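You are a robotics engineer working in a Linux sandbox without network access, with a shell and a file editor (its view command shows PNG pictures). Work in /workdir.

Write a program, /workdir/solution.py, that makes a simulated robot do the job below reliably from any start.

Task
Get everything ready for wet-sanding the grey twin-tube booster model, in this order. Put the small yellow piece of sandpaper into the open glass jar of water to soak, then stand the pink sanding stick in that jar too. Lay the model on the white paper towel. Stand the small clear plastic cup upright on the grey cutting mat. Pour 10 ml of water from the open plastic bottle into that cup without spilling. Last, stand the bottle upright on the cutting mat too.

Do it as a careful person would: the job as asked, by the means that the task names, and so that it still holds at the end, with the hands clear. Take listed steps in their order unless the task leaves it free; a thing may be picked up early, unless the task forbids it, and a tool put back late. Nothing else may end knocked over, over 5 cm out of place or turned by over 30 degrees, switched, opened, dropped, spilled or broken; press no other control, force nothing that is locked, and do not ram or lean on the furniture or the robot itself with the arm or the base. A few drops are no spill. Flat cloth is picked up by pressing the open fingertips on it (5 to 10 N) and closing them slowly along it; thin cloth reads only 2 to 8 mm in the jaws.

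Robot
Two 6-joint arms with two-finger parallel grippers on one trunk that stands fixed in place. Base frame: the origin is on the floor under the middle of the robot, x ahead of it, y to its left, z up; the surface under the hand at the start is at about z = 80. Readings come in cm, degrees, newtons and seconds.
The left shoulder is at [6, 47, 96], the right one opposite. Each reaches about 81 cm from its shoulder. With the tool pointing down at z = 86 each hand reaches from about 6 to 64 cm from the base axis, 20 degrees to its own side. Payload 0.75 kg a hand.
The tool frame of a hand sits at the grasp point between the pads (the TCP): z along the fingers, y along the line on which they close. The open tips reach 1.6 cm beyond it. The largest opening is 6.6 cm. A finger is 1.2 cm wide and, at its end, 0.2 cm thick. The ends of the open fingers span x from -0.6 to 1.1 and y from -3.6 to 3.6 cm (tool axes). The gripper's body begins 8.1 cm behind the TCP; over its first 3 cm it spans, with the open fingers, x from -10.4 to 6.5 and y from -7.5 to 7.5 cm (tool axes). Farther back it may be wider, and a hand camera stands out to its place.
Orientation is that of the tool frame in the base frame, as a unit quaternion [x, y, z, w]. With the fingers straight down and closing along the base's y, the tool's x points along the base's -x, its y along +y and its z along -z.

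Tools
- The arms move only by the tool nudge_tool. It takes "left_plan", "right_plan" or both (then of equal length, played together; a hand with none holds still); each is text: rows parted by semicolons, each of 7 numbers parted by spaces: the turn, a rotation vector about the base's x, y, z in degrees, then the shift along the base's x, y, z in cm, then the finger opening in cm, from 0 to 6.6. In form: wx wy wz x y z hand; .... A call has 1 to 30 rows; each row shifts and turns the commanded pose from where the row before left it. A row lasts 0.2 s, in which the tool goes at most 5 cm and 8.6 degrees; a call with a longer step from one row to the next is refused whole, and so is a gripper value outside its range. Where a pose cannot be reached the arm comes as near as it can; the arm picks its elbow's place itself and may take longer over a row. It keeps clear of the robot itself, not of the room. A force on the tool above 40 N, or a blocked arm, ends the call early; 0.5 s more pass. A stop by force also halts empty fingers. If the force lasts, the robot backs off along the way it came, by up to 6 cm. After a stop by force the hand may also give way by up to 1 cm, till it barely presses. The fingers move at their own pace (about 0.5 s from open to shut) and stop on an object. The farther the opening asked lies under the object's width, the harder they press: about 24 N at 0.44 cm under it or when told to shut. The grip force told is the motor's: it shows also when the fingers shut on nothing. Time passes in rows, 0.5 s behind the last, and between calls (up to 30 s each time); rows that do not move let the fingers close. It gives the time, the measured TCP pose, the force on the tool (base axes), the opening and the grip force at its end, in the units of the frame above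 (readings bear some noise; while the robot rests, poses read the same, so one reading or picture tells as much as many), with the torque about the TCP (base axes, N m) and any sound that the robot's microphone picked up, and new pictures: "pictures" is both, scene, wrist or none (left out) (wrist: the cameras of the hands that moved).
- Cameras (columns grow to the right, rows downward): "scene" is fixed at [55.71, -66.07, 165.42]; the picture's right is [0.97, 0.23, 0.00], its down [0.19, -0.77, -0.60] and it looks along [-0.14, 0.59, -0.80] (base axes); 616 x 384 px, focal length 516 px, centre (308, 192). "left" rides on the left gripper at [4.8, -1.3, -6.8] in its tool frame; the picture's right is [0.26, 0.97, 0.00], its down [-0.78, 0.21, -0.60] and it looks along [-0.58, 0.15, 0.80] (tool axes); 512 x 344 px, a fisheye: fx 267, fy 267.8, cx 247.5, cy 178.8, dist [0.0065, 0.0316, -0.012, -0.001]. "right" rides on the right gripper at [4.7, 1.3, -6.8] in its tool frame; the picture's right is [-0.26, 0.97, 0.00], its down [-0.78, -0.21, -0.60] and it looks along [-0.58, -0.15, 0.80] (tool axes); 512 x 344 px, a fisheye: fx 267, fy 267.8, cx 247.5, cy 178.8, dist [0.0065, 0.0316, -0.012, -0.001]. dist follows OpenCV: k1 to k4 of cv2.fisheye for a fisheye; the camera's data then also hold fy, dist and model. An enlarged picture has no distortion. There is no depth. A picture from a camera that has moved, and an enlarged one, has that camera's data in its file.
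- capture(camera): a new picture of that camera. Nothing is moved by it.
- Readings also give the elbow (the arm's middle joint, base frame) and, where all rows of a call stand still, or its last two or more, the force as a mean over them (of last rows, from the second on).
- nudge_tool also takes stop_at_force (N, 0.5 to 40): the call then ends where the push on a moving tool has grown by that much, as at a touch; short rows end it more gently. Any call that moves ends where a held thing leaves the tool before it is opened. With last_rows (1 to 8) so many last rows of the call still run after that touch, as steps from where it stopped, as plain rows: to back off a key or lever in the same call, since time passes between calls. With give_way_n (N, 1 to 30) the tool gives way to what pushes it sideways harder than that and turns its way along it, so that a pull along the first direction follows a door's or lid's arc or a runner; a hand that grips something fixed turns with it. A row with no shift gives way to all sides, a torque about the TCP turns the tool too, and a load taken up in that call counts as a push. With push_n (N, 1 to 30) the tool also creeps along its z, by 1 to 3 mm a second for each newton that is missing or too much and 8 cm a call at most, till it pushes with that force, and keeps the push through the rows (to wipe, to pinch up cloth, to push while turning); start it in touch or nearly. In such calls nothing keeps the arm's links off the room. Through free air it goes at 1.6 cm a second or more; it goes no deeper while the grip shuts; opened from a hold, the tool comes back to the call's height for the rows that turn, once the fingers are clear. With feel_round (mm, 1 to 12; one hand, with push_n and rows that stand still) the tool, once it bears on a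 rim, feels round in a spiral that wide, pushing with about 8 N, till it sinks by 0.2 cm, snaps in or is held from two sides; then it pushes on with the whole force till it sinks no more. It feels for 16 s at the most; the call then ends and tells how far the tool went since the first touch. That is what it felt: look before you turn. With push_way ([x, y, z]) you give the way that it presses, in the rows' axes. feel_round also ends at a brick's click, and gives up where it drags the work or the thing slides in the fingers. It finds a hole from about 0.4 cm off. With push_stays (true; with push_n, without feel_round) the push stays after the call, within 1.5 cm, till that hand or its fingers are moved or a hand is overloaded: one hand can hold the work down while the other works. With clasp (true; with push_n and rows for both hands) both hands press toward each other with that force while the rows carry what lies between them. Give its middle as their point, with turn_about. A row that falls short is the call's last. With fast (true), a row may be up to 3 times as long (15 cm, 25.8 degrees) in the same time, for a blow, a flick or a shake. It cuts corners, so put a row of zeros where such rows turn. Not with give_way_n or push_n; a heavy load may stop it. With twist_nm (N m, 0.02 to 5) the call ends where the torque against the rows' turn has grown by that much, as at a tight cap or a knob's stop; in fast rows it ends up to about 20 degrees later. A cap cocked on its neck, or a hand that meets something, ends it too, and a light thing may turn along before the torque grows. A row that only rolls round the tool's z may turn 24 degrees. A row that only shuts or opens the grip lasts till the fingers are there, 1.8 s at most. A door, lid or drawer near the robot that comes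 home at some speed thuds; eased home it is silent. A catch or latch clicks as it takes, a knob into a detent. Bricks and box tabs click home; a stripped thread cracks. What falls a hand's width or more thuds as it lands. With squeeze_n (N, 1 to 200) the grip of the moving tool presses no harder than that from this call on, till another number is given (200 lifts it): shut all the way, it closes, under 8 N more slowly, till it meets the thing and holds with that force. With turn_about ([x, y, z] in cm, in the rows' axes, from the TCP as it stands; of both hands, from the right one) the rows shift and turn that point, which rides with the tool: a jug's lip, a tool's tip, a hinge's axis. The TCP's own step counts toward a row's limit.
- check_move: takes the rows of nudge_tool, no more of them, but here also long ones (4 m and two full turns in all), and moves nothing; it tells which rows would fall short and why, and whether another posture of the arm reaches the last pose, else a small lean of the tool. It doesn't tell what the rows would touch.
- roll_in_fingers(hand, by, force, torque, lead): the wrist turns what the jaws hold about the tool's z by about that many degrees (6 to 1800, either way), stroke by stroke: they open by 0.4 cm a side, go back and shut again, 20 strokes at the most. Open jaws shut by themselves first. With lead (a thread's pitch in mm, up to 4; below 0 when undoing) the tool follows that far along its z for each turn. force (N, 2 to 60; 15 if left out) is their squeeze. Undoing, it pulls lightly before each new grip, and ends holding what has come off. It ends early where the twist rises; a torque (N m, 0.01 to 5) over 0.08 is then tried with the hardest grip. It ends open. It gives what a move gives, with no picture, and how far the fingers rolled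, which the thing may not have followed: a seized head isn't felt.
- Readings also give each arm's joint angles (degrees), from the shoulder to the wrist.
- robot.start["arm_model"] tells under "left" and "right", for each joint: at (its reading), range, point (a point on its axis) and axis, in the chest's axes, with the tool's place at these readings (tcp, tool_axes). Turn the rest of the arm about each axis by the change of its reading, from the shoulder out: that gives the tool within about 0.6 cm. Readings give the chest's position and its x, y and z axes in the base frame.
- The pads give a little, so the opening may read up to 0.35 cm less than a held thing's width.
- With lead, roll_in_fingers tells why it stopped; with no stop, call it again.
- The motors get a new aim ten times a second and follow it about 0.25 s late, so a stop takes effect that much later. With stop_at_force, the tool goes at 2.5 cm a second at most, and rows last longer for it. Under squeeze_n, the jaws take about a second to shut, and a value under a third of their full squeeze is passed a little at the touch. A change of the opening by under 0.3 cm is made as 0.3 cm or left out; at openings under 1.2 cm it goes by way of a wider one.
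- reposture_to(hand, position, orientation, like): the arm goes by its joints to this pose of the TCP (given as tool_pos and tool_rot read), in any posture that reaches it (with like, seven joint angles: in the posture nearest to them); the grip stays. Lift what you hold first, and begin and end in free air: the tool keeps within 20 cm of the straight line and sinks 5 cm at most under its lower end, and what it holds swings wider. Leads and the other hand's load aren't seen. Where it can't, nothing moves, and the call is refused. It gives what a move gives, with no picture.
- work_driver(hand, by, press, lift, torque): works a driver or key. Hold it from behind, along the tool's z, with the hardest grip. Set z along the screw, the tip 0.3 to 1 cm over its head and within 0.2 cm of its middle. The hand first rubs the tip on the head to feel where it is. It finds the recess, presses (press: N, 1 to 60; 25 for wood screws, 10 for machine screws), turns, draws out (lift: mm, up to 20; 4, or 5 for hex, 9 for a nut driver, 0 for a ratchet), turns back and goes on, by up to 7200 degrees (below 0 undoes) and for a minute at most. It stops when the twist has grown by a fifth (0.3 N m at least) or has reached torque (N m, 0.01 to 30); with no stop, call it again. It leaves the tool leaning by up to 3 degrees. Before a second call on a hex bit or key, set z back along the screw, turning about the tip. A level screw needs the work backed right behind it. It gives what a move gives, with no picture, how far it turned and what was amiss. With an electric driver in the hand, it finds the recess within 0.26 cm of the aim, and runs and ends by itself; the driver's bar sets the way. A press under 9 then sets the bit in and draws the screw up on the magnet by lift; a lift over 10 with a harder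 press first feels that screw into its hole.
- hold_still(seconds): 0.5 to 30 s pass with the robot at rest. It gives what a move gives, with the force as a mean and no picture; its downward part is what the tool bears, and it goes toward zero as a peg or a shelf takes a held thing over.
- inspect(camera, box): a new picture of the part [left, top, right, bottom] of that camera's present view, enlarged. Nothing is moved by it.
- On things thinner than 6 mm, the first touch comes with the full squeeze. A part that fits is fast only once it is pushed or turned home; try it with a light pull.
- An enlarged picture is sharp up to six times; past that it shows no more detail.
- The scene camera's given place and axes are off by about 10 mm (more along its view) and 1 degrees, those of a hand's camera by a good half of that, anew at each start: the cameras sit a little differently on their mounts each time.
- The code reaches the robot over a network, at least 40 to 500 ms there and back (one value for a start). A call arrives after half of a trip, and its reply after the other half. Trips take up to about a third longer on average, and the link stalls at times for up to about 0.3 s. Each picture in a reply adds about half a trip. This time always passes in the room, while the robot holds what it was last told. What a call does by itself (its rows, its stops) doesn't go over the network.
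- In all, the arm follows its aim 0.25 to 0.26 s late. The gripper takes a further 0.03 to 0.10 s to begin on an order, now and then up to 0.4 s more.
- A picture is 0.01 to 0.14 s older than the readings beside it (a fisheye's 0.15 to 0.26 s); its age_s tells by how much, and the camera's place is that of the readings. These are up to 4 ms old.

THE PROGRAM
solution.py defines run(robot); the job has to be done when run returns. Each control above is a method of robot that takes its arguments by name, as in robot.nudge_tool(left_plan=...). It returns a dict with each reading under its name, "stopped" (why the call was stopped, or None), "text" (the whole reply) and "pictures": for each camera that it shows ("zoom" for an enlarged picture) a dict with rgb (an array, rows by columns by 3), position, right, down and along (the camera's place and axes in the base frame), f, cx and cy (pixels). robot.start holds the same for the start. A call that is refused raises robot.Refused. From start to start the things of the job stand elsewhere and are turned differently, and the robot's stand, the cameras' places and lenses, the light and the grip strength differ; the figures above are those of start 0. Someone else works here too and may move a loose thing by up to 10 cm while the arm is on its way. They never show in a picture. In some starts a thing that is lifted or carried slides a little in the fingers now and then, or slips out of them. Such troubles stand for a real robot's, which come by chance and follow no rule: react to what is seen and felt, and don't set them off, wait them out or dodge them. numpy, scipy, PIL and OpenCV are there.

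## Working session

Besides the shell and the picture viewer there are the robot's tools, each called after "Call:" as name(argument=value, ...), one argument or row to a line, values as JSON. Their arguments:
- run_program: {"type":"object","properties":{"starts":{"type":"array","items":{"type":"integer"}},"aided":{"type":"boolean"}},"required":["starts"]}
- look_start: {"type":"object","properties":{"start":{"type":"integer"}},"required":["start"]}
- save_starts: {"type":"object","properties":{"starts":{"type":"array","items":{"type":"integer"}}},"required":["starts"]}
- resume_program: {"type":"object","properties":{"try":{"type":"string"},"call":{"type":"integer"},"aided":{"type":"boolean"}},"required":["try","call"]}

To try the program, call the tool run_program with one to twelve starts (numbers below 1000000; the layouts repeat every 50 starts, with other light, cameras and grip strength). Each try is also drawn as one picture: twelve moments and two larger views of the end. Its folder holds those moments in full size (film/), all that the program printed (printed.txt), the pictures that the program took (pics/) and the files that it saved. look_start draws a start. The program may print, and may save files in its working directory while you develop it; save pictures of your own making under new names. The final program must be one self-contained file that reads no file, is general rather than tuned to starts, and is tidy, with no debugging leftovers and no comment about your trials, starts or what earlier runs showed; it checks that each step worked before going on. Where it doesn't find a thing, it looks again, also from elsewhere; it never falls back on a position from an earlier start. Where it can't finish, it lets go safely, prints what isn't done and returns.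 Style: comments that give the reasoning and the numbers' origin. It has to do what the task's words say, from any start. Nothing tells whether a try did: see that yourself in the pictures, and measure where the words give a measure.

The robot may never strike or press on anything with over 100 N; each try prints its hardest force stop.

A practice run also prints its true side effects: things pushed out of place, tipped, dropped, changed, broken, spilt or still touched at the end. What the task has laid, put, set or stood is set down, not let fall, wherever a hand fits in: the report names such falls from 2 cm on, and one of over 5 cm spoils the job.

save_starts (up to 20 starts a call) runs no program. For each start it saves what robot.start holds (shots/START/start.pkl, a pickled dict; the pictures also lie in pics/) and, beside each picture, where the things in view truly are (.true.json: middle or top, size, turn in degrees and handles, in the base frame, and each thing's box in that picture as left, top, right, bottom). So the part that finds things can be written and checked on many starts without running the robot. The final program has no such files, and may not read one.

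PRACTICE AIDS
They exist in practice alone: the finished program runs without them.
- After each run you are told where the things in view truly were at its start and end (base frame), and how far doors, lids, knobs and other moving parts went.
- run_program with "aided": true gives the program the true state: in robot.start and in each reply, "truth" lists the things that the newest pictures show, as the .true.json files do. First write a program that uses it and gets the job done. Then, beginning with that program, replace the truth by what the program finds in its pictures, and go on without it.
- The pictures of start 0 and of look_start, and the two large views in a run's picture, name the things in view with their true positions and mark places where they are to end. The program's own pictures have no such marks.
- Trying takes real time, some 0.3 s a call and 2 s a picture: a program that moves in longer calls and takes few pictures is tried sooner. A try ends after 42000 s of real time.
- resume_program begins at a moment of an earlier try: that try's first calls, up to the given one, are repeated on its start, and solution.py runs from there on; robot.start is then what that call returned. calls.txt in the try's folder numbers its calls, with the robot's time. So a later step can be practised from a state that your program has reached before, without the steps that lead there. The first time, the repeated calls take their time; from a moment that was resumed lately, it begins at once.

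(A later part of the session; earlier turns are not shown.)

```bash
cd /workdir/runs; sed -n '/# step name=bottle/,$p' 022_start15/log.txt | cut -c1-190 | head -150; cat 022_start15/printed.txt | tail -20
```

```text
    # step name=bottle mat=[ 66.99 -15.3   80.03]
197 363.0 real 5155 +170.4 nudge_tool  right rows 22 pos [27.61, -3.36, 102.55] F [1.4, -0.9, 5.6] w 6.41  
198 364.1 real 5174 +18.9 nudge_tool  right rows 1 pos [27.63, -3.35, 102.5] F [1.3, -1.1, 4.6] w 6.41  
199 364.1 real 5182 +7.3 inspect scene   
    # track name=jar thing=[ 40.89 -13.74  80.  ] stayed=[ 41.04 -13.75  80.  ]/0.20 moved=[ 41.04 -12.54  80.  ]/0.14
    # track name=bottle thing=[27.08  5.57 80.  ] stayed=[26.93  5.72 80.  ]/0.26 moved=[26.93  5.72 80.  ]/0.26
    # own name=bottle thing=[27.08  5.57 80.  ] stayed=[27.08  5.57 80.  ]/0.00
200 366.9 real 5223 +41.1 nudge_tool  right rows 6 pos [27.9, -3.39, 90.58] F [0.7, 3.6, 7.1] w 6.41  
201 368.0 real 5241 +18.4 nudge_tool  right rows 1 pos [27.91, -3.4, 90.54] F [0.3, 1.7, 6.8] w 6.41  
202 368.0 real 5248 +6.4 inspect scene   
203 368.0 real 5259 +11.2 inspect right   
    # track name=jar thing=[ 40.89 -13.74  80.  ] stayed=[ 41.04 -13.74  80.  ]/0.20 moved=[ 40.66 -12.61  80.  ]/0.17
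    # track name=bottle thing=[27.08  5.57 80.  ] stayed=[27.08  5.57 80.  ]/0.82 moved=[27.08  5.57 80.  ]/0.82
204 368.0 real 5272 +13.1 inspect right   
    # own name=bottle thing=[27.08  5.57 80.  ] stayed=[27.04  5.27 80.  ]/0.70
205 371.4 real 5304 +32.0 nudge_tool  right rows 4 pos [27.99, 0.77, 89.26] F [-6.2, -11.0, 4.9] w 6.41  
206 372.4 real 5323 +18.8 nudge_tool  right rows 1 pos [28.02, 0.86, 89.25] F [-5.5, -10.3, 5.7] w 6.41  
207 372.4 real 5330 +7.2 inspect scene   
208 372.4 real 5340 +10.1 inspect right   
    # track name=jar thing=[ 40.89 -13.74  80.  ] stayed=[ 40.97 -13.74  80.  ]/0.19 moved=[ 40.67 -12.46  80.  ]/0.17
    # track name=bottle thing=[27.05  5.53 80.  ] stayed=[27.13  5.6  80.  ]/0.63 moved=[27.13  5.6  80.  ]/0.63
209 372.4 real 5354 +13.4 inspect right   
    # own name=bottle thing=[27.13  5.6  80.  ] stayed=[27.05  5.37 80.  ]/0.72
210 375.9 real 5387 +33.5 nudge_tool  right rows 4 pos [27.88, 3.69, 88.47] F [-5.9, -10.8, 5.2] w 6.41  
211 377.5 real 5417 +29.5 nudge_tool  right rows 4 pos [27.89, 6.05, 87.68] F [-5.0, -11.9, 4.4] w 6.41  
    # at name=bottle miss=[-0.01  0.02  0.04] thing=[27.07  5.53 80.  ]
212 380.0 real 5460 +43.3 nudge_tool  right rows 6 pos [27.97, 6.23, 87.7] F [-3.4, -8.1, 4.0] w 5.40  
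    # width name=bottle width=5.40 side=right
213 381.9 real 5494 +33.9 nudge_tool  right rows 5 pos [27.69, 5.92, 91.16] F [6.6, 13.5, -12.4] w 5.39  
214 382.9 real 5512 +18.1 nudge_tool  right rows 1 pos [27.7, 5.9, 91.17] F [6.0, 12.7, -12.4] w 5.39  
    # width name=bottle width=5.39 side=right
215 382.9 real 5520 +7.6 inspect scene   
216 382.9 real 5532 +12.5 inspect left   
217 382.9 real 5543 +10.3 inspect right   
    # gauge name=bottle thing=[26.85  5.13 83.43] best=[0.09 0.81] before=0.93 moved=[26.85  5.14 83.52]/1.05
218 389.7 real 5635 +91.9 nudge_tool  right rows 20 pos [43.76, -4.14, 100.25] F [-13.1, -7.9, 0.1] w 5.28  
219 394.4 real 5718 +83.6 nudge_tool  right rows 19 pos [60.39, -14.29, 91.72] F [0.9, -0.9, 4.6] w 5.28  
220 401.5 real 5844 +125.2 nudge_tool  left rows 28 pos [49.19, 2.32, 97.52] F [2.1, -1.5, 5.8] w 6.60  
221 402.6 real 5864 +20.3 nudge_tool  right rows 1 pos [60.35, -14.33, 91.42] F [-2.5, -0.7, 2.6] w 5.28  
    # width name=bottle width=5.28 side=right
222 402.6 real 5872 +7.6 inspect scene   
223 402.6 real 5883 +10.9 inspect right   
    # gauge name=bottle thing=[ 59.3  -14.76  83.41] best=[0.23 0.08] before=0.55 moved=[ 59.31 -14.76  83.64]/0.70
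224 402.6 real 5894 +11.4 inspect scene   
225 402.6 real 5906 +11.5 inspect left   
    # track name=jar thing=[ 40.89 -13.74  80.  ] stayed=[ 40.74 -13.96  80.  ]/0.19 moved=[ 36.24 -13.11  80.  ]/0.23
    # track name=cup thing=[55.54 -7.32 80.2 ] stayed=[55.41 -6.88 80.2 ]/0.66 moved=[55.38 -6.88 80.2 ]/0.67
226 402.6 real 5928 +21.9 inspect left   
    # own name=cup thing=[55.41 -6.88 80.2 ] stayed=[55.35 -6.85 80.2 ]/0.75
227 402.6 real 5942 +13.2 inspect left   
    # cup thing=[55.35 -6.86 80.2 ] stayed=[55.32 -6.83 80.2 ]/0.75 tilt=0.00 time=402.60
228 412.7 real 6055 +112.8 nudge_tool  right rows 25 pos [60.08, -13.54, 90.08] F [21.9, 8.5, -7.2] w 5.28  
229 412.7 real 6063 +8.1 inspect left   
    # ring thing=[ 61.88 -18.46  84.84] moved=[ 61.66 -18.73  84.84]/0.47 best=[-0.22 -0.27] miss=0.39 tilt=46.18
    # neck moved=[ 61.66 -18.73  84.84]/1 lack=33.54 clear=0.54 tilt=46.18
230 415.8 real 6111 +48.6 nudge_tool  right rows 8 pos [60.69, -14.01, 89.03] F [-1.3, -2.0, 2.4] w 5.28  
231 415.8 real 6120 +8.6 inspect left   
    # ring thing=[ 62.63 -19.74  84.66] moved=[ 62.72 -19.47  84.66]/0.69 best=[0.09 0.27] miss=0.16 tilt=54.26
    # neck moved=[ 62.72 -19.47  84.66]/1 lack=24.45 clear=0.36 tilt=54.26
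232 419.0 real 6165 +45.3 nudge_tool  right rows 9 pos [60.79, -14.55, 88.38] F [2.6, 0.1, 4.7] w 5.28  
233 419.0 real 6172 +7.0 inspect left   
    # ring thing=[ 63.15 -20.41  84.92] moved=[ 63.15 -20.54  84.92]/0.62 best=[-0.   -0.13] miss=0.14 tilt=62.31
    # neck moved=[ 63.15 -20.54  84.92]/1 lack=24.19 clear=0.14 tilt=62.31
234 422.4 real 6225 +52.9 nudge_tool  right rows 10 pos [60.87, -14.75, 86.92] F [-12.2, -9.1, 1.6] w 5.28  
235 422.4 real 6228 +2.3 inspect left   
    # ring thing=[ 63.43 -21.08  84.46] moved=[ 63.43 -21.08  84.46]/0.72 best=[-0. -0.] miss=0.11 tilt=70.21
    # neck moved=[ 63.43 -21.08  84.46]/1 lack=4.79 clear=0.32 tilt=70.21
236 424.7 real 6231 +3.1 nudge_tool  right rows 4 pos [61.02, -14.86, 87.01] F [-11.8, -10.9, 0.7] w 5.28  
237 424.7 real 6232 +1.7 inspect left   
    # ring thing=[ 63.64 -21.29  84.98] moved=[ 63.64 -21.29  84.98]/0.73 best=[-0. -0.] miss=0.05 tilt=73.46
    # neck moved=[ 63.64 -21.29  84.98]/1 lack=4.31 clear=0.34 tilt=73.46
238 427.9 real 6259 +27.2 nudge_tool  right rows 9 pos [61.04, -14.76, 87.03] F [-10.8, -6.7, 3.6] w 5.28  
239 427.9 real 6261 +1.7 inspect left   
    # cup thing=[55.32 -6.83 80.2 ] stayed=[55.32 -6.9  80.2 ]/0.77 tilt=73.35 time=427.90
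    # level content=10.51 clear=0.94 poured=0.00
    # dip peak=76.85 seconds=1.00 gain=0.00 poured=0.00
240 427.9 real 6263 +2.1 inspect left   
    # ring thing=[ 63.66 -21.2   85.01] moved=[ 63.66 -21.2   85.01]/0.73 best=[-0. -0.] miss=0.15 tilt=73.51
    # neck moved=[ 63.66 -21.2   85.01]/1 lack=4.09 clear=0.31 tilt=73.51
241 431.7 real 6280 +16.8 nudge_tool  right rows 9 pos [61.04, -14.69, 86.95] F [-4.5, -3.9, 1.4] w 5.28  
242 431.7 real 6286 +5.7 inspect left   
    # cup thing=[55.32 -6.83 80.2 ] stayed=[55.29 -6.88 80.2 ]/0.78 tilt=73.35 time=431.70
    # level content=10.34 clear=0.97 poured=-0.18
    # dip peak=78.35 seconds=1.00 gain=-0.18 poured=-0.18
243 433.9 real 6289 +3.3 nudge_tool  right rows 4 pos [61.16, -14.96, 86.54] F [0.1, -2.4, 2.3] w 5.28  
244 433.9 real 6291 +2.1 inspect left   
    # ring thing=[ 63.86 -21.44  84.86] moved=[ 63.86 -21.44  84.86]/0.74 best=[-0. -0.] miss=0.13 tilt=76.11
    # neck moved=[ 63.86 -21.44  84.86]/1 lack=3.74 clear=0.28 tilt=76.11
245 437.3 real 6324 +32.7 nudge_tool  right rows 9 pos [61.04, -15.0, 86.24] F [-1.2, -1.1, 1.3] w 5.28  
246 437.3 real 6330 +6.4 inspect left   
    # cup thing=[55.32 -6.83 80.2 ] stayed=[55.28 -6.86 80.2 ]/0.80 tilt=76.35 time=437.30
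    # level content=10.16 clear=0.96 poured=-0.36
    # dip peak=79.85 seconds=1.00 gain=-0.18 poured=-0.36
247 437.3 real 6334 +3.1 inspect left   
    # ring thing=[ 63.75 -21.49  84.63] moved=[ 63.75 -21.49  84.63]/0.76 best=[-0. -0.] miss=0.05 tilt=76.62
    # neck moved=[ 63.75 -21.49  84.63]/1 lack=2.74 clear=0.26 tilt=76.62
248 441.1 real 6372 +38.8 nudge_tool  right rows 9 pos [60.98, -14.93, 86.08] F [-1.0, -0.8, 1.2] w 5.28  
249 441.1 real 6382 +9.1 inspect left   
    # cup thing=[55.32 -6.83 80.2 ] stayed=[55.28 -6.9  80.2 ]/0.79 tilt=76.35 time=441.10
    # level content=10.16 clear=0.95 poured=-0.36
    # dip peak=81.35 seconds=1.00 gain=0.00 poured=-0.36
250 443.3 real 6421 +39.2 nudge_tool  right rows 4 pos [61.07, -15.03, 86.25] F [0.1, -0.3, 2.5] w 5.28  
251 443.3 real 6431 +9.9 inspect left   
    # ring thing=[ 63.8  -21.56  84.96] moved=[ 63.8  -21.56  84.96]/0.79 best=[-0. -0.] miss=0.06 tilt=79.04
    # neck moved=[ 63.8  -21.56  84.96]/1 lack=2.51 clear=0.31 tilt=79.04
252 446.6 real 6493 +61.9 nudge_tool  right rows 9 pos [60.8, -14.95, 85.89] F [-9.4, -6.3, 1.8] w 5.28  
253 446.6 real 6499 +5.9 inspect left   
    # cup thing=[55.32 -6.83 80.2 ] stayed=[55.28 -6.94 80.2 ]/0.79 tilt=79.35 time=446.60
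    # level content=10.70 clear=0.93 poured=0.18
    # dip peak=82.85 seconds=1.00 gain=0.54 poured=0.18
254 446.6 real 6501 +2.6 inspect left   
    # ring thing=[ 63.61 -21.46  84.68] moved=[ 63.61 -21.46  84.68]/0.78 best=[-0. -0.] miss=0.29 tilt=79.54
    # neck moved=[ 63.61 -21.46  84.68]/1 lack=2.26 clear=0.26 tilt=79.54
255 450.4 real 6540 +38.5 nudge_tool  right rows 9 pos [60.82, -14.99, 85.86] F [-12.9, -10.9, 2.3] w 5.28  
256 450.4 real 6547 +7.1 inspect left   
    # cup thing=[55.32 -6.83 80.2 ] stayed=[55.28 -6.94 80.2 ]/0.79 tilt=79.35 time=450.40
    # level content=10.51 clear=0.94 poured=0.00
    # dip peak=84.35 seconds=1.00 gain=-0.18 poured=0.00
257 452.4 real 6564 +17.1 nudge_tool  right rows 3 pos [61.05, -14.95, 86.11] F [-6.4, -6.4, 3.1] w 5.28  
258 452.4 real 6572 +8.4 inspect left   
    # ring thing=[ 63.83 -21.51  85.25] moved=[ 63.83 -21.6   85.25]/0.76 best=[-0.   -0.09] miss=0.04 tilt=82.18
    # neck moved=[ 63.83 -21.6   85.25]/1 lack=2.90 clear=0.23 tilt=82.18
259 455.7 real 6614 +41.7 nudge_tool  right rows 9 pos [60.96, -14.97, 85.91] F [-12.8, -8.9, 2.0] w 5.28  
260 455.7 real 6621 +6.6 inspect left   
    # cup thing=[55.32 -6.83 80.2 ] stayed=[55.28 -6.9  80.2 ]/0.78 tilt=82.35 time=455.70
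    # level content=10.70 clear=0.93 poured=0.18
    # dip peak=85.85 seconds=1.00 gain=0.18 poured=0.18
261 455.7 real 6623 +2.7 inspect left   
    # ring thing=[ 63.76 -21.62  85.11] moved=[ 63.76 -21.53  85.11]/0.75 best=[-0.    0.09] miss=0.09 tilt=82.58
    # neck moved=[ 63.76 -21.53  85.11]/1 lack=7.89 clear=0.22 tilt=82.58
262 459.5 real 6667 +43.7 nudge_tool  right rows 9 pos [60.98, -14.87, 85.92] F [-10.9, -7.6, 2.8] w 5.28  
263 459.5 real 6677 +9.9 inspect left   
    # cup thing=[55.32 -6.83 80.2 ] stayed=[55.6  -7.08 80.2 ]/0.42 tilt=82.35 time=459.50
    # level content=14.28 clear=0.94 poured=3.77
    # dip peak=87.35 seconds=1.00 gain=3.59 poured=3.77
264 459.5 real 6682 +5.2 inspect left   
    # ring thing=[ 63.78 -21.43  85.12] moved=[ 63.78 -21.43  85.12]/0.76 best=[-0. -0.] miss=0.16 tilt=82.58
265 463.8 real 6731 +48.6 nudge_tool  right rows 10 pos [61.04, -14.84, 85.93] F [-11.6, -10.4, 2.1] w 5.28  
266 463.8 real 6740 +9.0 inspect left   
    # cup thing=[55.32 -6.83 80.2 ] stayed=[55.8  -7.43 80.2 ]/0.35 tilt=82.35 time=463.80
    # level content=18.38 clear=0.93 poured=7.87
    # dip peak=87.65 seconds=1.20 gain=4.10 poured=7.87
267 465.8 real 6763 +22.5 nudge_tool  right rows 2 pos [61.07, -14.92, 86.23] F [6.2, 3.2, -10.7] w 5.28  
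268 465.8 real 6771 +8.0 inspect left   
    # ring thing=[ 63.88 -21.49  85.71] moved=[ 63.79 -21.49  85.71]/0.76 best=[-0.09 -0.  ] miss=0.13 tilt=84.67
269 468.6 real 6820 +49.6 nudge_tool  right rows 7 pos [61.07, -14.87, 86.57] F [18.5, 14.9, -8.5] w 5.28  
270 468.6 real 6829 +8.6 inspect left   
    # cup thing=[55.32 -6.83 80.2 ] stayed=[55.28 -6.91 80.2 ]/0.36 tilt=84.51 time=468.60
    # level content=19.68 clear=0.92 poured=9.17
    # dip peak=88.01 seconds=0.60 gain=1.30 poured=9.17
calibrated on 6 + 6 pictures, to 0.30 px
done: sandpaper into the jar
done: sanding stick into the jar
done: model onto the towel
done: cup onto the mat
poured 10.0 ml
done: 10 ml into the cup, bottle onto the mat
```

View /workdir/runs/022_start15/film.png

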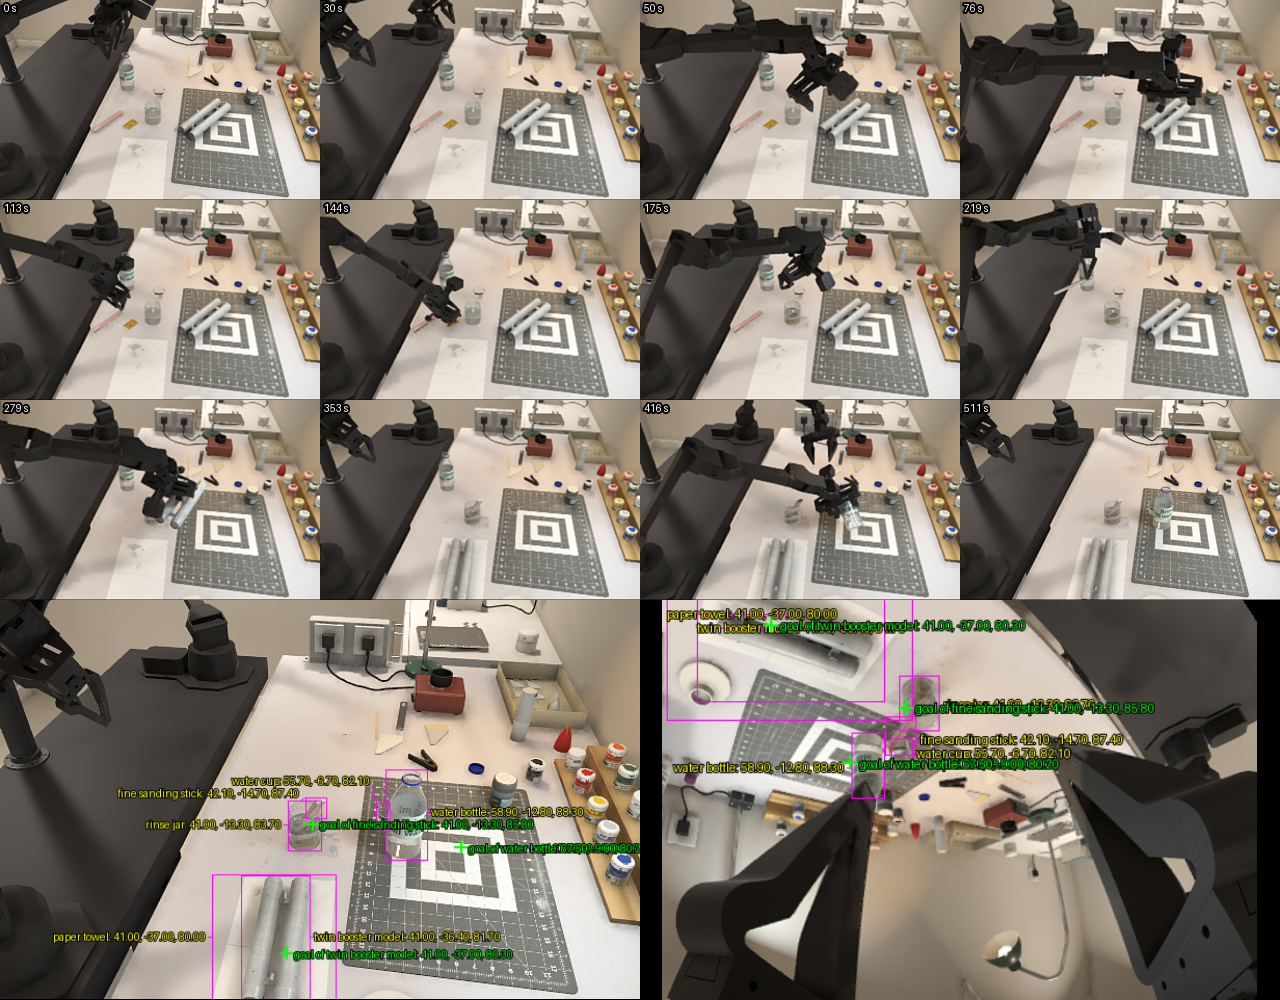

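```bash
cd /workdir/runs; sed -n '/# step name=sandpaper/,/# step name=sanding/p' 022_start15/log.txt | cut -c1-190; ls 022_start15/film 022_start15/pics | head -120 | tr '\n' ' '
```

```text
    # step name=sandpaper mat=[ 66.99 -15.3   80.03]
43 106.7 real 172 +19.0 nudge_tool  right rows 9 pos [31.15, -20.04, 102.5] F [-7.0, -8.7, -2.8] w 2.60  
44 107.7 real 173 +1.1 nudge_tool  right rows 1 pos [31.18, -20.01, 102.5] F [-7.4, -7.7, -2.4] w 2.60  
45 107.7 real 174 +1.1 inspect scene   
46 107.7 real 176 +1.8 inspect right   
    # track name=bottle thing=[27.08  5.57 80.  ] stayed=[27.08  5.57 80.  ]/0.00 moved=[31.53  2.77 80.  ]/0.06
    # track name=jar thing=[ 41.   -13.65  80.  ] stayed=[ 41.08 -13.57  80.  ]/0.93 moved=[ 41.08 -13.57  80.  ]/0.92
    # track name=sandpaper thing=[ 33.45 -16.85  80.  ]-124 stayed=[ 33.38 -16.7   80.  ]-124/1.04 moved=[ 33.4  -16.69  80.  ]-124/1.05
47 107.7 real 181 +2.4 inspect right   
    # own name=sandpaper thing=[ 33.38 -16.7   80.  ]-124 stayed=[ 33.34 -16.55  80.  ]-123/0.86
48 112.1 real 184 +2.7 nudge_tool  right rows 5 pos [31.09, -19.88, 91.88] F [0.2, 0.8, 7.6] w 2.60  
49 113.2 real 185 +1.2 nudge_tool  right rows 1 pos [31.05, -19.89, 91.76] F [0.2, -0.7, 6.0] w 2.60  
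50 113.2 real 187 +1.6 inspect scene   
51 113.2 real 188 +1.2 inspect right   
    # track name=bottle thing=[27.08  5.57 80.  ] stayed=[27.08  5.57 80.  ]/0.00 moved=[15.08 -6.43 80.  ]/0.00
    # track name=jar thing=[ 41.   -13.65  80.  ] stayed=[ 41.08 -13.58  80.  ]/0.75 moved=[ 41.08 -13.58  80.  ]/0.74
    # track name=sandpaper thing=[ 33.33 -16.56  80.  ]-123 stayed=[ 33.4  -16.78  80.  ]-123/1.04 moved=[ 33.4  -16.78  80.  ]-123/1.04
52 113.2 real 192 +2.1 inspect right   
    # own name=sandpaper thing=[ 33.4  -16.78  80.  ]-123 stayed=[ 33.37 -16.56  80.  ]-123/0.78
53 117.5 real 194 +1.7 nudge_tool  right rows 4 pos [32.1, -18.88, 87.29] F [0.8, -0.4, 6.3] w 2.60  
54 118.6 real 195 +1.1 nudge_tool  right rows 1 pos [32.08, -18.88, 87.24] F [0.1, -1.3, 6.9] w 2.60  
55 118.6 real 196 +1.1 inspect scene   
56 118.6 real 198 +1.6 inspect right   
    # track name=bottle thing=[27.08  5.57 80.  ] stayed=[27.08  5.57 80.  ]/0.00 moved=[15.08 -6.43 80.  ]/0.00
    # track name=jar thing=[ 41.   -13.65  80.  ] stayed=[ 41.07 -13.65  80.  ]/0.70 moved=[ 41.07 -13.64  80.  ]/0.69
    # track name=sandpaper thing=[ 33.33 -16.6   80.  ]-123 stayed=[ 33.4  -16.75  80.  ]-123/0.99 moved=[ 33.4  -16.75  80.  ]-123/1.00
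57 118.6 real 202 +2.2 inspect right   
    # own name=sandpaper thing=[ 33.4  -16.75  80.  ]-123 stayed=[ 33.33 -16.54  80.  ]-123/0.74
58 122.7 real 204 +1.8 nudge_tool  right rows 4 pos [32.59, -17.85, 84.58] F [-7.0, -8.6, 3.8] w 2.60  
59 123.8 real 205 +1.1 nudge_tool  right rows 1 pos [32.54, -17.8, 84.47] F [1.9, 3.1, 5.8] w 2.60  
60 125.1 real 207 +1.2 nudge_tool  right rows 1 pos [32.39, -17.94, 84.41] F [7.2, 10.0, -9.4] w 2.60  
61 126.2 real 208 +1.0 nudge_tool  right rows 1 pos [32.38, -17.95, 84.43] F [4.6, 7.8, -5.6] w 2.60  
62 127.3 real 209 +1.3 nudge_tool  right rows 1 pos [32.61, -17.88, 84.5] F [9.9, 9.3, -5.6] w 2.60  
63 128.3 real 210 +1.0 nudge_tool  right rows 1 pos [32.45, -18.0, 84.45] F [4.9, 6.4, -9.2] w 2.60  
64 130.0 real 212 +1.9 nudge_tool  right rows 4 pos [33.1, -17.15, 82.16] F [-7.0, -8.1, 5.9] w 2.60  
    # at name=sandpaper miss=[0.11 0.08 0.05] thing=[ 33.29 -16.58  80.  ]-123
65 131.3 real 214 +2.3 nudge_tool  right rows 2 pos [33.32, -16.91, 82.17] F [-4.2, -5.1, 12.1] w 2.61  
66 132.7 real 217 +3.2 nudge_tool  right rows 2 pos [33.29, -16.81, 82.16] F [-4.2, -5.9, 9.2] w 2.24  
67 134.2 real 221 +3.7 nudge_tool  right rows 2 pos [33.36, -16.8, 82.13] F [-6.7, -8.5, 12.1] w 2.00  
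68 136.3 real 225 +4.3 nudge_tool  right rows 2 pos [33.41, -16.66, 82.17] F [-0.1, -1.2, 11.8] w 1.57  
69 137.8 real 229 +3.2 nudge_tool  right rows 2 pos [33.49, -16.7, 82.16] F [-5.1, -6.9, 9.1] w 1.20  
70 143.9 real 241 +12.6 nudge_tool  right rows 2 pos [33.48, -16.63, 82.14] F [-2.2, -0.9, 13.6] w 0.32  
    # width name=sandpaper width=0.32 side=right
71 145.9 real 245 +3.5 nudge_tool  right rows 6 pos [32.88, -17.2, 85.39] F [0.7, 0.0, -10.7] w 0.14  
72 147.1 real 247 +2.0 reposture_to    
73 148.1 real 249 +1.9 nudge_tool  right rows 1 pos [32.86, -17.22, 85.34] F [1.2, 0.7, 6.2] w 0.14  
    # width name=sandpaper width=0.14 side=right
74 152.7 real 258 +9.6 nudge_tool  right rows 17 pos [40.12, -14.08, 91.71] F [-13.1, -11.2, -2.6] w 0.14  
75 153.7 real 261 +2.5 nudge_tool  right rows 1 pos [40.14, -14.08, 91.71] F [-13.5, -11.0, -1.2] w 0.14  
    # width name=sandpaper width=0.14 side=right
76 153.7 real 263 +1.6 inspect scene   
77 153.7 real 265 +2.5 inspect right   
    # track name=bottle thing=[27.08  5.57 80.  ] stayed=[27.08  5.57 80.  ]/0.00 moved=[33.21 -4.48 80.  ]/0.17
    # track name=jar thing=[ 41.   -13.65  80.  ] stayed=[ 41.   -13.57  80.  ]/0.81 moved=[ 41.   -13.57  80.  ]/0.81
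78 153.7 real 269 +3.2 inspect right   
    # own name=jar thing=[ 41.   -13.57  80.  ] stayed=[ 41.05 -13.5   80.  ]/0.55
79 157.0 real 272 +3.3 nudge_tool  right rows 1 pos [40.29, -14.0, 91.85] F [-13.0, -12.7, -1.7] w 0.14  
80 158.1 real 276 +4.1 nudge_tool  right rows 1 pos [40.28, -14.0, 91.8] F [-10.8, -10.7, -2.5] w 0.14  
81 159.2 real 280 +4.0 nudge_tool  right rows 1 pos [40.41, -13.81, 92.05] F [6.1, 4.5, -5.4] w 0.14  
82 160.3 real 285 +5.0 nudge_tool  right rows 1 pos [40.01, -13.84, 91.64] F [0.8, -0.5, 4.4] w 0.14  
83 161.4 real 288 +2.8 nudge_tool  right rows 1 pos [40.23, -13.89, 91.95] F [0.8, 0.9, -7.9] w 0.14  
84 164.1 real 295 +6.7 nudge_tool  right rows 9 pos [40.82, -13.13, 86.33] F [-9.0, -9.1, 2.7] w 0.14  
85 166.1 real 340 +45.0 nudge_tool  right rows 4 pos [40.91, -13.13, 86.34] F [-4.8, -8.0, 3.3] w 1.11  
86 168.3 real 361 +21.7 nudge_tool  right rows 7 pos [40.97, -12.97, 93.43] F [1.1, 0.3, -8.9] w 1.24  
87 174.9 real 372 +9.6 nudge_tool  right rows 24 pos [40.65, -14.14, 97.92] F [2.6, 2.7, 5.8] w 6.54  
88 175.9 real 374 +2.3 nudge_tool  right rows 1 pos [40.61, -14.13, 97.84] F [3.3, 2.0, 5.6] w 6.54  
89 175.9 real 376 +2.2 inspect right   
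    # track name=jar thing=[ 41.04 -13.51  80.  ] stayed=[ 40.89 -13.66  80.  ]/0.74 moved=[ 40.89 -13.66  80.  ]/0.74
    # paper thing=[ 40.89 -13.66  80.  ] share=1.00
  >> done: sandpaper into the jar
    # step name=sanding stick mat=[ 66.99 -15.3   80.03]
022_start15/film: 00_0s.png 01_30s.png 02_50s.png 03_76s.png 04_113s.png 05_144s.png 06_175s.png 07_219s.png 08_279s.png 09_353s.png 10_416s.png 11_511s.png  022_start15/pics: 000_left.json 000_left.png 000_right.json 000_right.png 000_scene.json 000_scene.png 008_left.json 008_left.png 010_left.json 010_left.png 013_left.json 013_left.png 016_left.json 016_left.png 018_left.json 018_left.png 021_left.json 021_left.png 026_right.json 026_right.png 028_right.json 028_right.png 031_right.json 031_right.png 034_right.json 034_right.png 036_right.json 036_right.png 039_right.json 039_right.png 042_scene.json 042_scene.png 043_zoom.json 043_zoom.png 044_zoom.json 044_zoom.png 045_zoom.json 045_zoom.png 046_zoom.json 046_zoom.png 047_zoom.json 047_zoom.png 048_zoom.json 048_zoom.png 049_zoom.json 049_zoom.png 050_zoom.json 050_zoom.png 051_zoom.json 051_zoom.png 053_zoom.json 053_zoom.png 054_zoom.json 054_zoom.png 058_zoom.json 058_zoom.png 059_zoom.json 059_zoom.png 060_zoom.json 060_zoom.png 064_zoom.json 064_zoom.png 065_zoom.json 065_zoom.png 066_zoom.json 066_zoom.png 069_zoom.json 069_zoom.png 070_zoom.json 070_zoom.png 072_zoom.json 072_zoom.png 095_zoom.json 095_zoom.png 096_zoom.json 096_zoom.png 097_zoom.json 097_zoom.png 110_zoom.json 110_zoom.png 113_zoom.json 113_zoom.png 114_zoom.json 114_zoom.png 116_zoom.json 116_zoom.png 119_zoom.json 119_zoom.png 120_zoom.json 120_zoom.png 121_zoom.json 121_zoom.png 125_zoom.json 125_zoom.png 126_zoom.json 126_zoom.png 127_zoom.json 127_zoom.png 139_zoom.json 139_zoom.png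 140_zoom.json 140_zoom.png 145_zoom.json 145_zoom.png 146_zoom.json 
```

```bash
cd /workdir; cat src/g_plan.py
```

```text
# ---------------------------------------------------------------- planning

LOOK_BACK = 10.0  # from this far before a grasp the hand camera sees the thing clear of the fingers
LIP_ABOVE = 2.0   # over the cup's rim in pouring; the ring hangs 0.4 cm lower, and a dip takes off 0.9 more


def tips_at(point, axes):
    """Tool poses whose lowest fingertip corner (the tips span x from 0 to 0.8) is at the point."""
    corner = np.zeros(axes.shape[:-1]) + [0, 0, TIP]
    corner[..., 0] = np.clip(0.4 - 4 * axes[..., 2, 0], 0, 0.8)
    return Pose(point - (axes @ corner[..., None])[..., 0], axes)


@dataclass
class Grasps:
    """Ways to take a thing: tool poses in its frame, each with a cost, and how the fingers are set."""
    poses: Pose
    cost: np.ndarray
    opening: float
    width: tuple      # what the fingers may read when they hold it
    squeeze: float


def lengthwise_grasps(offsets, height):
    """Across a long thing, that far behind its middle, the fingers leaning toward the other end."""
    end, offset, lean, roll = combinations((0, 180), offsets, range(0, 41, 5), (0, 180))
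    poses = tips_at(-offset[:, None] * heading(end) + height * UP, leaning(end, lean, roll))
    return poses, (40 - lean) / 60 + (max(offsets) - offset) / 8


def paper_grasps():
    # Pinched across its curl it folds lengthwise. Taken by one end, at a lean, it can enter the jar
    # end first: flat, its 5.8 cm diagonal would not pass the 5 cm mouth.
    return Grasps(*lengthwise_grasps([1.4], 0.0), 2.6, (0.06, 0.9), 24)


def stick_grasps():
    # Taken near one end at a lean, so that the hand is above the jar and not level when it stands upright.
    return Grasps(*lengthwise_grasps([2.8, 4.6], 0.12), 3.6, (1.4, 2.15), 12)


def model_grasps():
    # Both tubes are wider than the hand, so one finger goes into the 1.4 cm gap between them;
    # with the tips 0.8 cm below the tubes' axes it is 0.6 cm thick there.
    side, end, lean, roll = combinations((-1, 1), (0, 180), range(0, 51, 10), (0, 180))
    axes = leaning(end, lean, roll)
    grip = np.outer(side, Y) * TUBE_OFFSET + UP * TUBE_HEIGHT
    return Grasps(Pose(grip - axes @ [0.4, 0, TIP - 0.8], axes), lean / 150, 3.85, (2.5, 3.4), 15)


def cup_grasps():
    # By the rim, so that it hangs level; it weighs 0.2 N with its water and is thin.
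    toward, lean, roll = combinations(range(0, 360, 15), range(0, 61, 10), (0, 180))
    axes = leaning(toward, lean, roll)
    return Grasps(Pose(UP * (CUP.height - 0.3) - axes @ [0.35, 0, 0.1], axes), lean / 150, 6.4, (3.3, 4.9), 4)


def bottle_grasps():
    # From the side, low on the label and so near the water's weight, with the camera under the hand.
    toward, lean, height = combinations(range(0, 360, 10), (65, 72, 78, 84), (7.0, 8.2))
    axes = leaning(toward, lean)
    return Grasps(Pose(np.outer(height, UP) - axes @ [0.35, 0, -0.3], axes), (90 - lean) / 150 + (height - 7) / 12,
                  WIDE_OPEN, (4.9, 6.45), 18)


def same_wrist(q, other):
    """Whether the hand can go from one posture to the other with only a turn about the vertical."""
    return (np.abs(q - other)[..., [3, 5]] < 150).all(-1)


def pouring(cup, toward, twist, tilt):
    """The bottle's pose when tilted toward an azimuth, its lip as low over the cup as its foot allows."""
    angle, tilted = np.radians(tilt), spin(2, toward) @ spin(1, tilt)
    foot = BOTTLE.height * np.cos(angle) + (BOTTLE.size[0] / 2 - LIP[0]) * np.sin(angle)
    height = np.maximum(foot + np.interp(tilt, (0, 20, 50, 70), (4.3, 2.5, 2.5, 1.7)), CUP.height + LIP_ABOVE)
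    back = np.interp(tilt, (0, 40), (7.0, 0.7))  # the stream leaves the lip forward
    lip = cup.pose.p + np.multiply.outer(height, UP) - np.asarray(back)[..., None] * heading(toward)
    return Pose(lip - tilted @ LIP, tilted @ spin(2, twist))


class Planner:
    """Chooses grasps and goals. A hold is the tool's pose in the frame of the thing that it holds.

    Each goal comes with its worth: about 1 with room and reach to spare, below IMPOSSIBLE if there is none.
    """

    def __init__(self, bench):
        self.bench, self.things = bench, bench.things
        self.paper_spots = np.zeros((0, 3))  # where the paper lies in the jar, from the jar's foot
        self.vacant = []                     # places on the bare bench from which things were taken

    def pick_comfort(self, arm, thing, grasps):
        return self.bench.comfort(arm, [((thing.pose @ grasps.poses).backed(back), grasps.opening, None,
                                         [thing.name, BENCH]) for back in (0, 3, 6, LOOK_BACK)])

    def choose(self, thing, grasps, goal):
        """Worth, arm and hold that are best both for picking up and for goal(arm, hold, posture) afterwards."""
        options = []
        for arm in self.bench.arms:
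            comfort = self.pick_comfort(arm, thing, grasps)
            options += [(comfort[k] - grasps.cost[k], k, arm) for k in np.flatnonzero(comfort > 0)]
        best = (IMPOSSIBLE, None, None)
        for rank, (worth, k, arm) in enumerate(sorted(options, key=lambda option: -option[0])):
            if worth <= best[0] or (rank > 40 and best[1]):
                break
            hold = grasps.poses[k]
            worth = min(worth, goal(arm, hold, arm.solve(thing.pose @ hold))[1] - grasps.cost[k])
            if worth > best[0]:
                best = (worth, arm, hold)
        return best

    def place_comfort(self, arm, kind, hold, goals, opening, wrist, handled=()):
        """Comfort of setting a thing down at goals, brought level from a posture, and of drawing the hand back."""
        poses, handled = goals @ hold, [kind.name, BENCH, *handled]
        load = kind.at(hold.inverse()).points
        return same_wrist(arm.solve(poses), wrist) * self.bench.comfort(arm, [
            (poses, opening, load, handled), (poses.shifted(4 * UP), opening, load, handled),
            (poses.backed(6), opening, None, handled)])

    def paper_goal(self, arm, hold, _):
        """The paper's pose that takes it deepest into the jar, end first."""
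        jar, paper = self.things[JAR.name], FOLDED_PAPER.at(hold.inverse())
        toward, lean = combinations(range(0, 360, 15), range(0, 41, 5))
        # The hand leans the other way from how it took the paper, which steepens that by both leans.
        axes = leaning(toward, lean, 180 if paper.pose.p[0] < 0 else 0)
        hanging = Pose(np.zeros((len(axes), 3)), axes).place(paper.points)
        middle = (hanging.max(1) + hanging.min(1)) / 2 * [1, 1, 0] + hanging.min(1) * UP
        drop = np.full(len(axes), 9.0)
        for height in np.arange(4, 0.2, -0.25):
            poses = Pose(jar.pose.p + (JAR_FLOOR + height) * UP - middle, axes)
            fingers = poses.place(finger_points(1.2)) - jar.pose.p
            clear = np.maximum(JAR_MOUTH - norm(fingers[..., :2]), fingers[..., 2] - JAR.height).min(1) > 0.2
            drop[clear] = height
        poses = Pose(jar.pose.p + np.outer(JAR_FLOOR + drop, UP) - middle, axes)
        comfort = self.bench.comfort(arm, [(poses.shifted(up * UP), 2.5, None, [JAR.name, PAPER.name])
                                           for up in (0, 4, 9)])
        k, worth = best_option(comfort * (drop < 9), drop / 4 + np.ptp(hanging[..., :2], axis=1).max(1) / 50)
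        return poses[k] @ hold.inverse(), worth

    def stick_goal(self, arm, hold, _):
        """The stick's pose leaning in the jar, a little steeper than it comes to rest there (33 degrees)."""
        jar, lower = self.things[JAR.name], -np.sign(hold.p[0])
        toward, lean = combinations(range(0, 360, 10), (-24, 24))
        axes = spin(2, toward) @ spin(1, 90 + lean) @ spin(2, 90 - 90 * lower)
        aside = heading(toward) * np.sign(lean)[:, None]
        foot = jar.pose.p - 1.5 * aside + (JAR_FLOOR + 0.2) * UP
        goals = Pose(foot - axes @ [lower * STICK.size[0] / 2, 0, STICK.height / 2], axes)
        poses = goals @ hold
        comfort = self.bench.comfort(arm, [(stage, 3.6, None, [STICK.name]) for stage in (
            poses, poses.backed(6), poses.shifted(1.5 * aside + 11 * UP))])
        # Its top should stay out of the way of the hands that come for the other things,
        # and its foot is better off beside the paper than on it.
        top = jar.pose.p + 5.5 * aside
        crowding = sum(np.maximum(1 - norm((top - self.things[kind.name].pose.p)[:, :2]) / 18, 0)
                       for kind in (CUP, BOTTLE, MODEL))
        on_paper = (norm((self.paper_spots + 2 * aside[:, None])[..., :2]) < 1).sum(1) / 80
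        k, worth = best_option(comfort, crowding / 2 + on_paper / 2 + (1 + poses.R[:, 2, 2]) / 4)
        return goals[k], worth

    def model_goal(self, arm, hold, wrist):
        end, askew = combinations((0, 180), (-10, 0, 10))
        goals = self.things[TOWEL.name].pose @ flat_pose(0, 0, 0.1, end + askew)
        k, worth = best_option(self.place_comfort(arm, MODEL, hold, goals, 3.9, wrist, [TOWEL.name]),
                               np.abs(askew) / 50)
        return goals[k], worth

    def mat_spots(self):
        """Places for a vessel on the mat, and what each costs: well inside its edges is best."""
        inside = combinations(np.arange(3.3, 16, 1.6), np.arange(4.8, 24, 1.6)).T
        corner = np.sign((self.bench.left.shoulder - self.bench.mat.p) @ self.bench.mat.R)[:2]
        spots = self.bench.mat.place(np.c_[(MAT_HALF - inside) * corner, np.zeros(len(inside))])
        return spots, 0.25 * (inside < (4, 6)).sum(1)

    def vessel_goal(self, kind, spots, costs, arm, hold, wrist):
        """The best of these spots, and the vessel's turn there."""
        spot, aside = combinations(range(len(spots)), range(-60, 61, 10))
        spots, costs = spots[spot.astype(int)], costs[spot.astype(int)]
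        goals = Pose(spots, spin(2, azimuth(spots - arm.shoulder) + aside - azimuth(hold.R[:, 2])))
        k, worth = best_option(self.place_comfort(arm, kind, hold, goals, WIDE_OPEN, wrist), costs)
        return goals[k], worth

    def cup_goal(self):
        """The goal function for the cup. Both arms must reach it there, one to pour and one to watch."""
        spots, costs = self.mat_spots()
        strains = []
        for arm in self.bench.arms:
            # Beyond 66 cm from the shoulder the ways to tilt the bottle run out, beyond 74 cm the views from above.
            far, other_far = (norm((spots - one.shoulder)[:, :2]) for one in (arm, self.bench.other(arm)))
            ways = (self.pick_comfort(arm, self.things[BOTTLE.name], bottle_grasps()) > 0.5).sum()
            strains.append((np.maximum(far - 66, 0) + np.maximum(other_far - 74, 0)) / 4 + far / 100
                           + 0.8 * max(1 - ways / 40, 0))
        costs = costs + np.min(strains, 0)
        best = np.argsort(costs)[:24]
        return partial(self.vessel_goal, CUP, spots[best], costs[best] - costs.min())

    def bottle_goal(self, arm, hold, wrist):
        spots, costs = self.mat_spots()
        gap = self.things[CUP.name].distance(spots)
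        best = np.argsort(np.where(gap > 4.8, norm(spots - arm.shoulder) + gap, np.inf))[:12]
        return self.vessel_goal(BOTTLE, spots[best], costs[best], arm, hold, wrist)

    def relay_goal(self, thing, grasps, goal):
        """The goal function for a vessel that no hand can take to its goal at once: of the places that other
        things have left free, the best one to go on from.
        """
        costs = []
        for spot in self.vacant:
            self.things[thing.name] = thing.at(flat_pose(*spot))
            costs.append(1 - self.choose(self.things[thing.name], grasps, goal)[0])
        self.things[thing.name] = thing
        return partial(self.vessel_goal, thing, np.array(self.vacant), np.array(costs))

    def pour_goal(self, arm, hold, wrist):
        """The way to tilt the bottle, and its twist about its own axis."""
        # Tilted mostly sideways the bottle lies on a finger and cannot swing between the pads,
        # and the hand's roll alone can dose the water.
        toward, aside = combinations(range(0, 360, 10), (-90, -75, -60, -45, 45, 60, 75, 90))
        twist, load, stages = aside - azimuth(hold.R[:, 2]), BOTTLE.at(hold.inverse()).points, []
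        for tilt in (0, 20, 40, 60, 75, 85, 96):
            poses = pouring(self.things[CUP.name], toward, twist, tilt) @ hold
            stages += [(poses, WIDE_OPEN, None, [BOTTLE.name]), (poses, WIDE_OPEN, load, [BOTTLE.name, CUP.name, BENCH])]
        comfort = self.bench.comfort(arm, stages) * same_wrist(arm.solve(stages[0][0]), wrist)
        k, worth = best_option(comfort, (90 - np.abs(aside)) / 150)
        return (toward[k], twist[k]), worth

    def pour_and_stand(self, arm, hold, wrist):
        goal, worth = self.bottle_goal(arm, hold, wrist)
        if worth > IMPOSSIBLE:
            worth = min(worth + 0.3, self.pour_goal(arm, hold, wrist)[1])
        return goal, worth if worth > -0.15 else IMPOSSIBLE - 1  # keep a little spare, as the bottle may slide
```

```bash
cd /workdir/runs; python3 - <<'E'
from PIL import Image
a=[Image.open('022_start15/pics/%s_zoom.png'%n).convert('RGB') for n in ('072','069')]
b=Image.open('022_start15/film/06_175s.png').convert('RGB')
print([i.size for i in a],b.size)
import glob
print(sorted(glob.glob('022_start15/pics/0[7-9]*png')))
E
cd ../dev; python3 nv.py 022_15 "name=='jar' and call<140 and call>75" 4 400 no
```

```text
[(512, 512), (616, 384)] (640, 400)
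['022_start15/pics/070_zoom.png', '022_start15/pics/072_zoom.png', '022_start15/pics/095_zoom.png', '022_start15/pics/096_zoom.png', '022_start15/pics/097_zoom.png']
13
```

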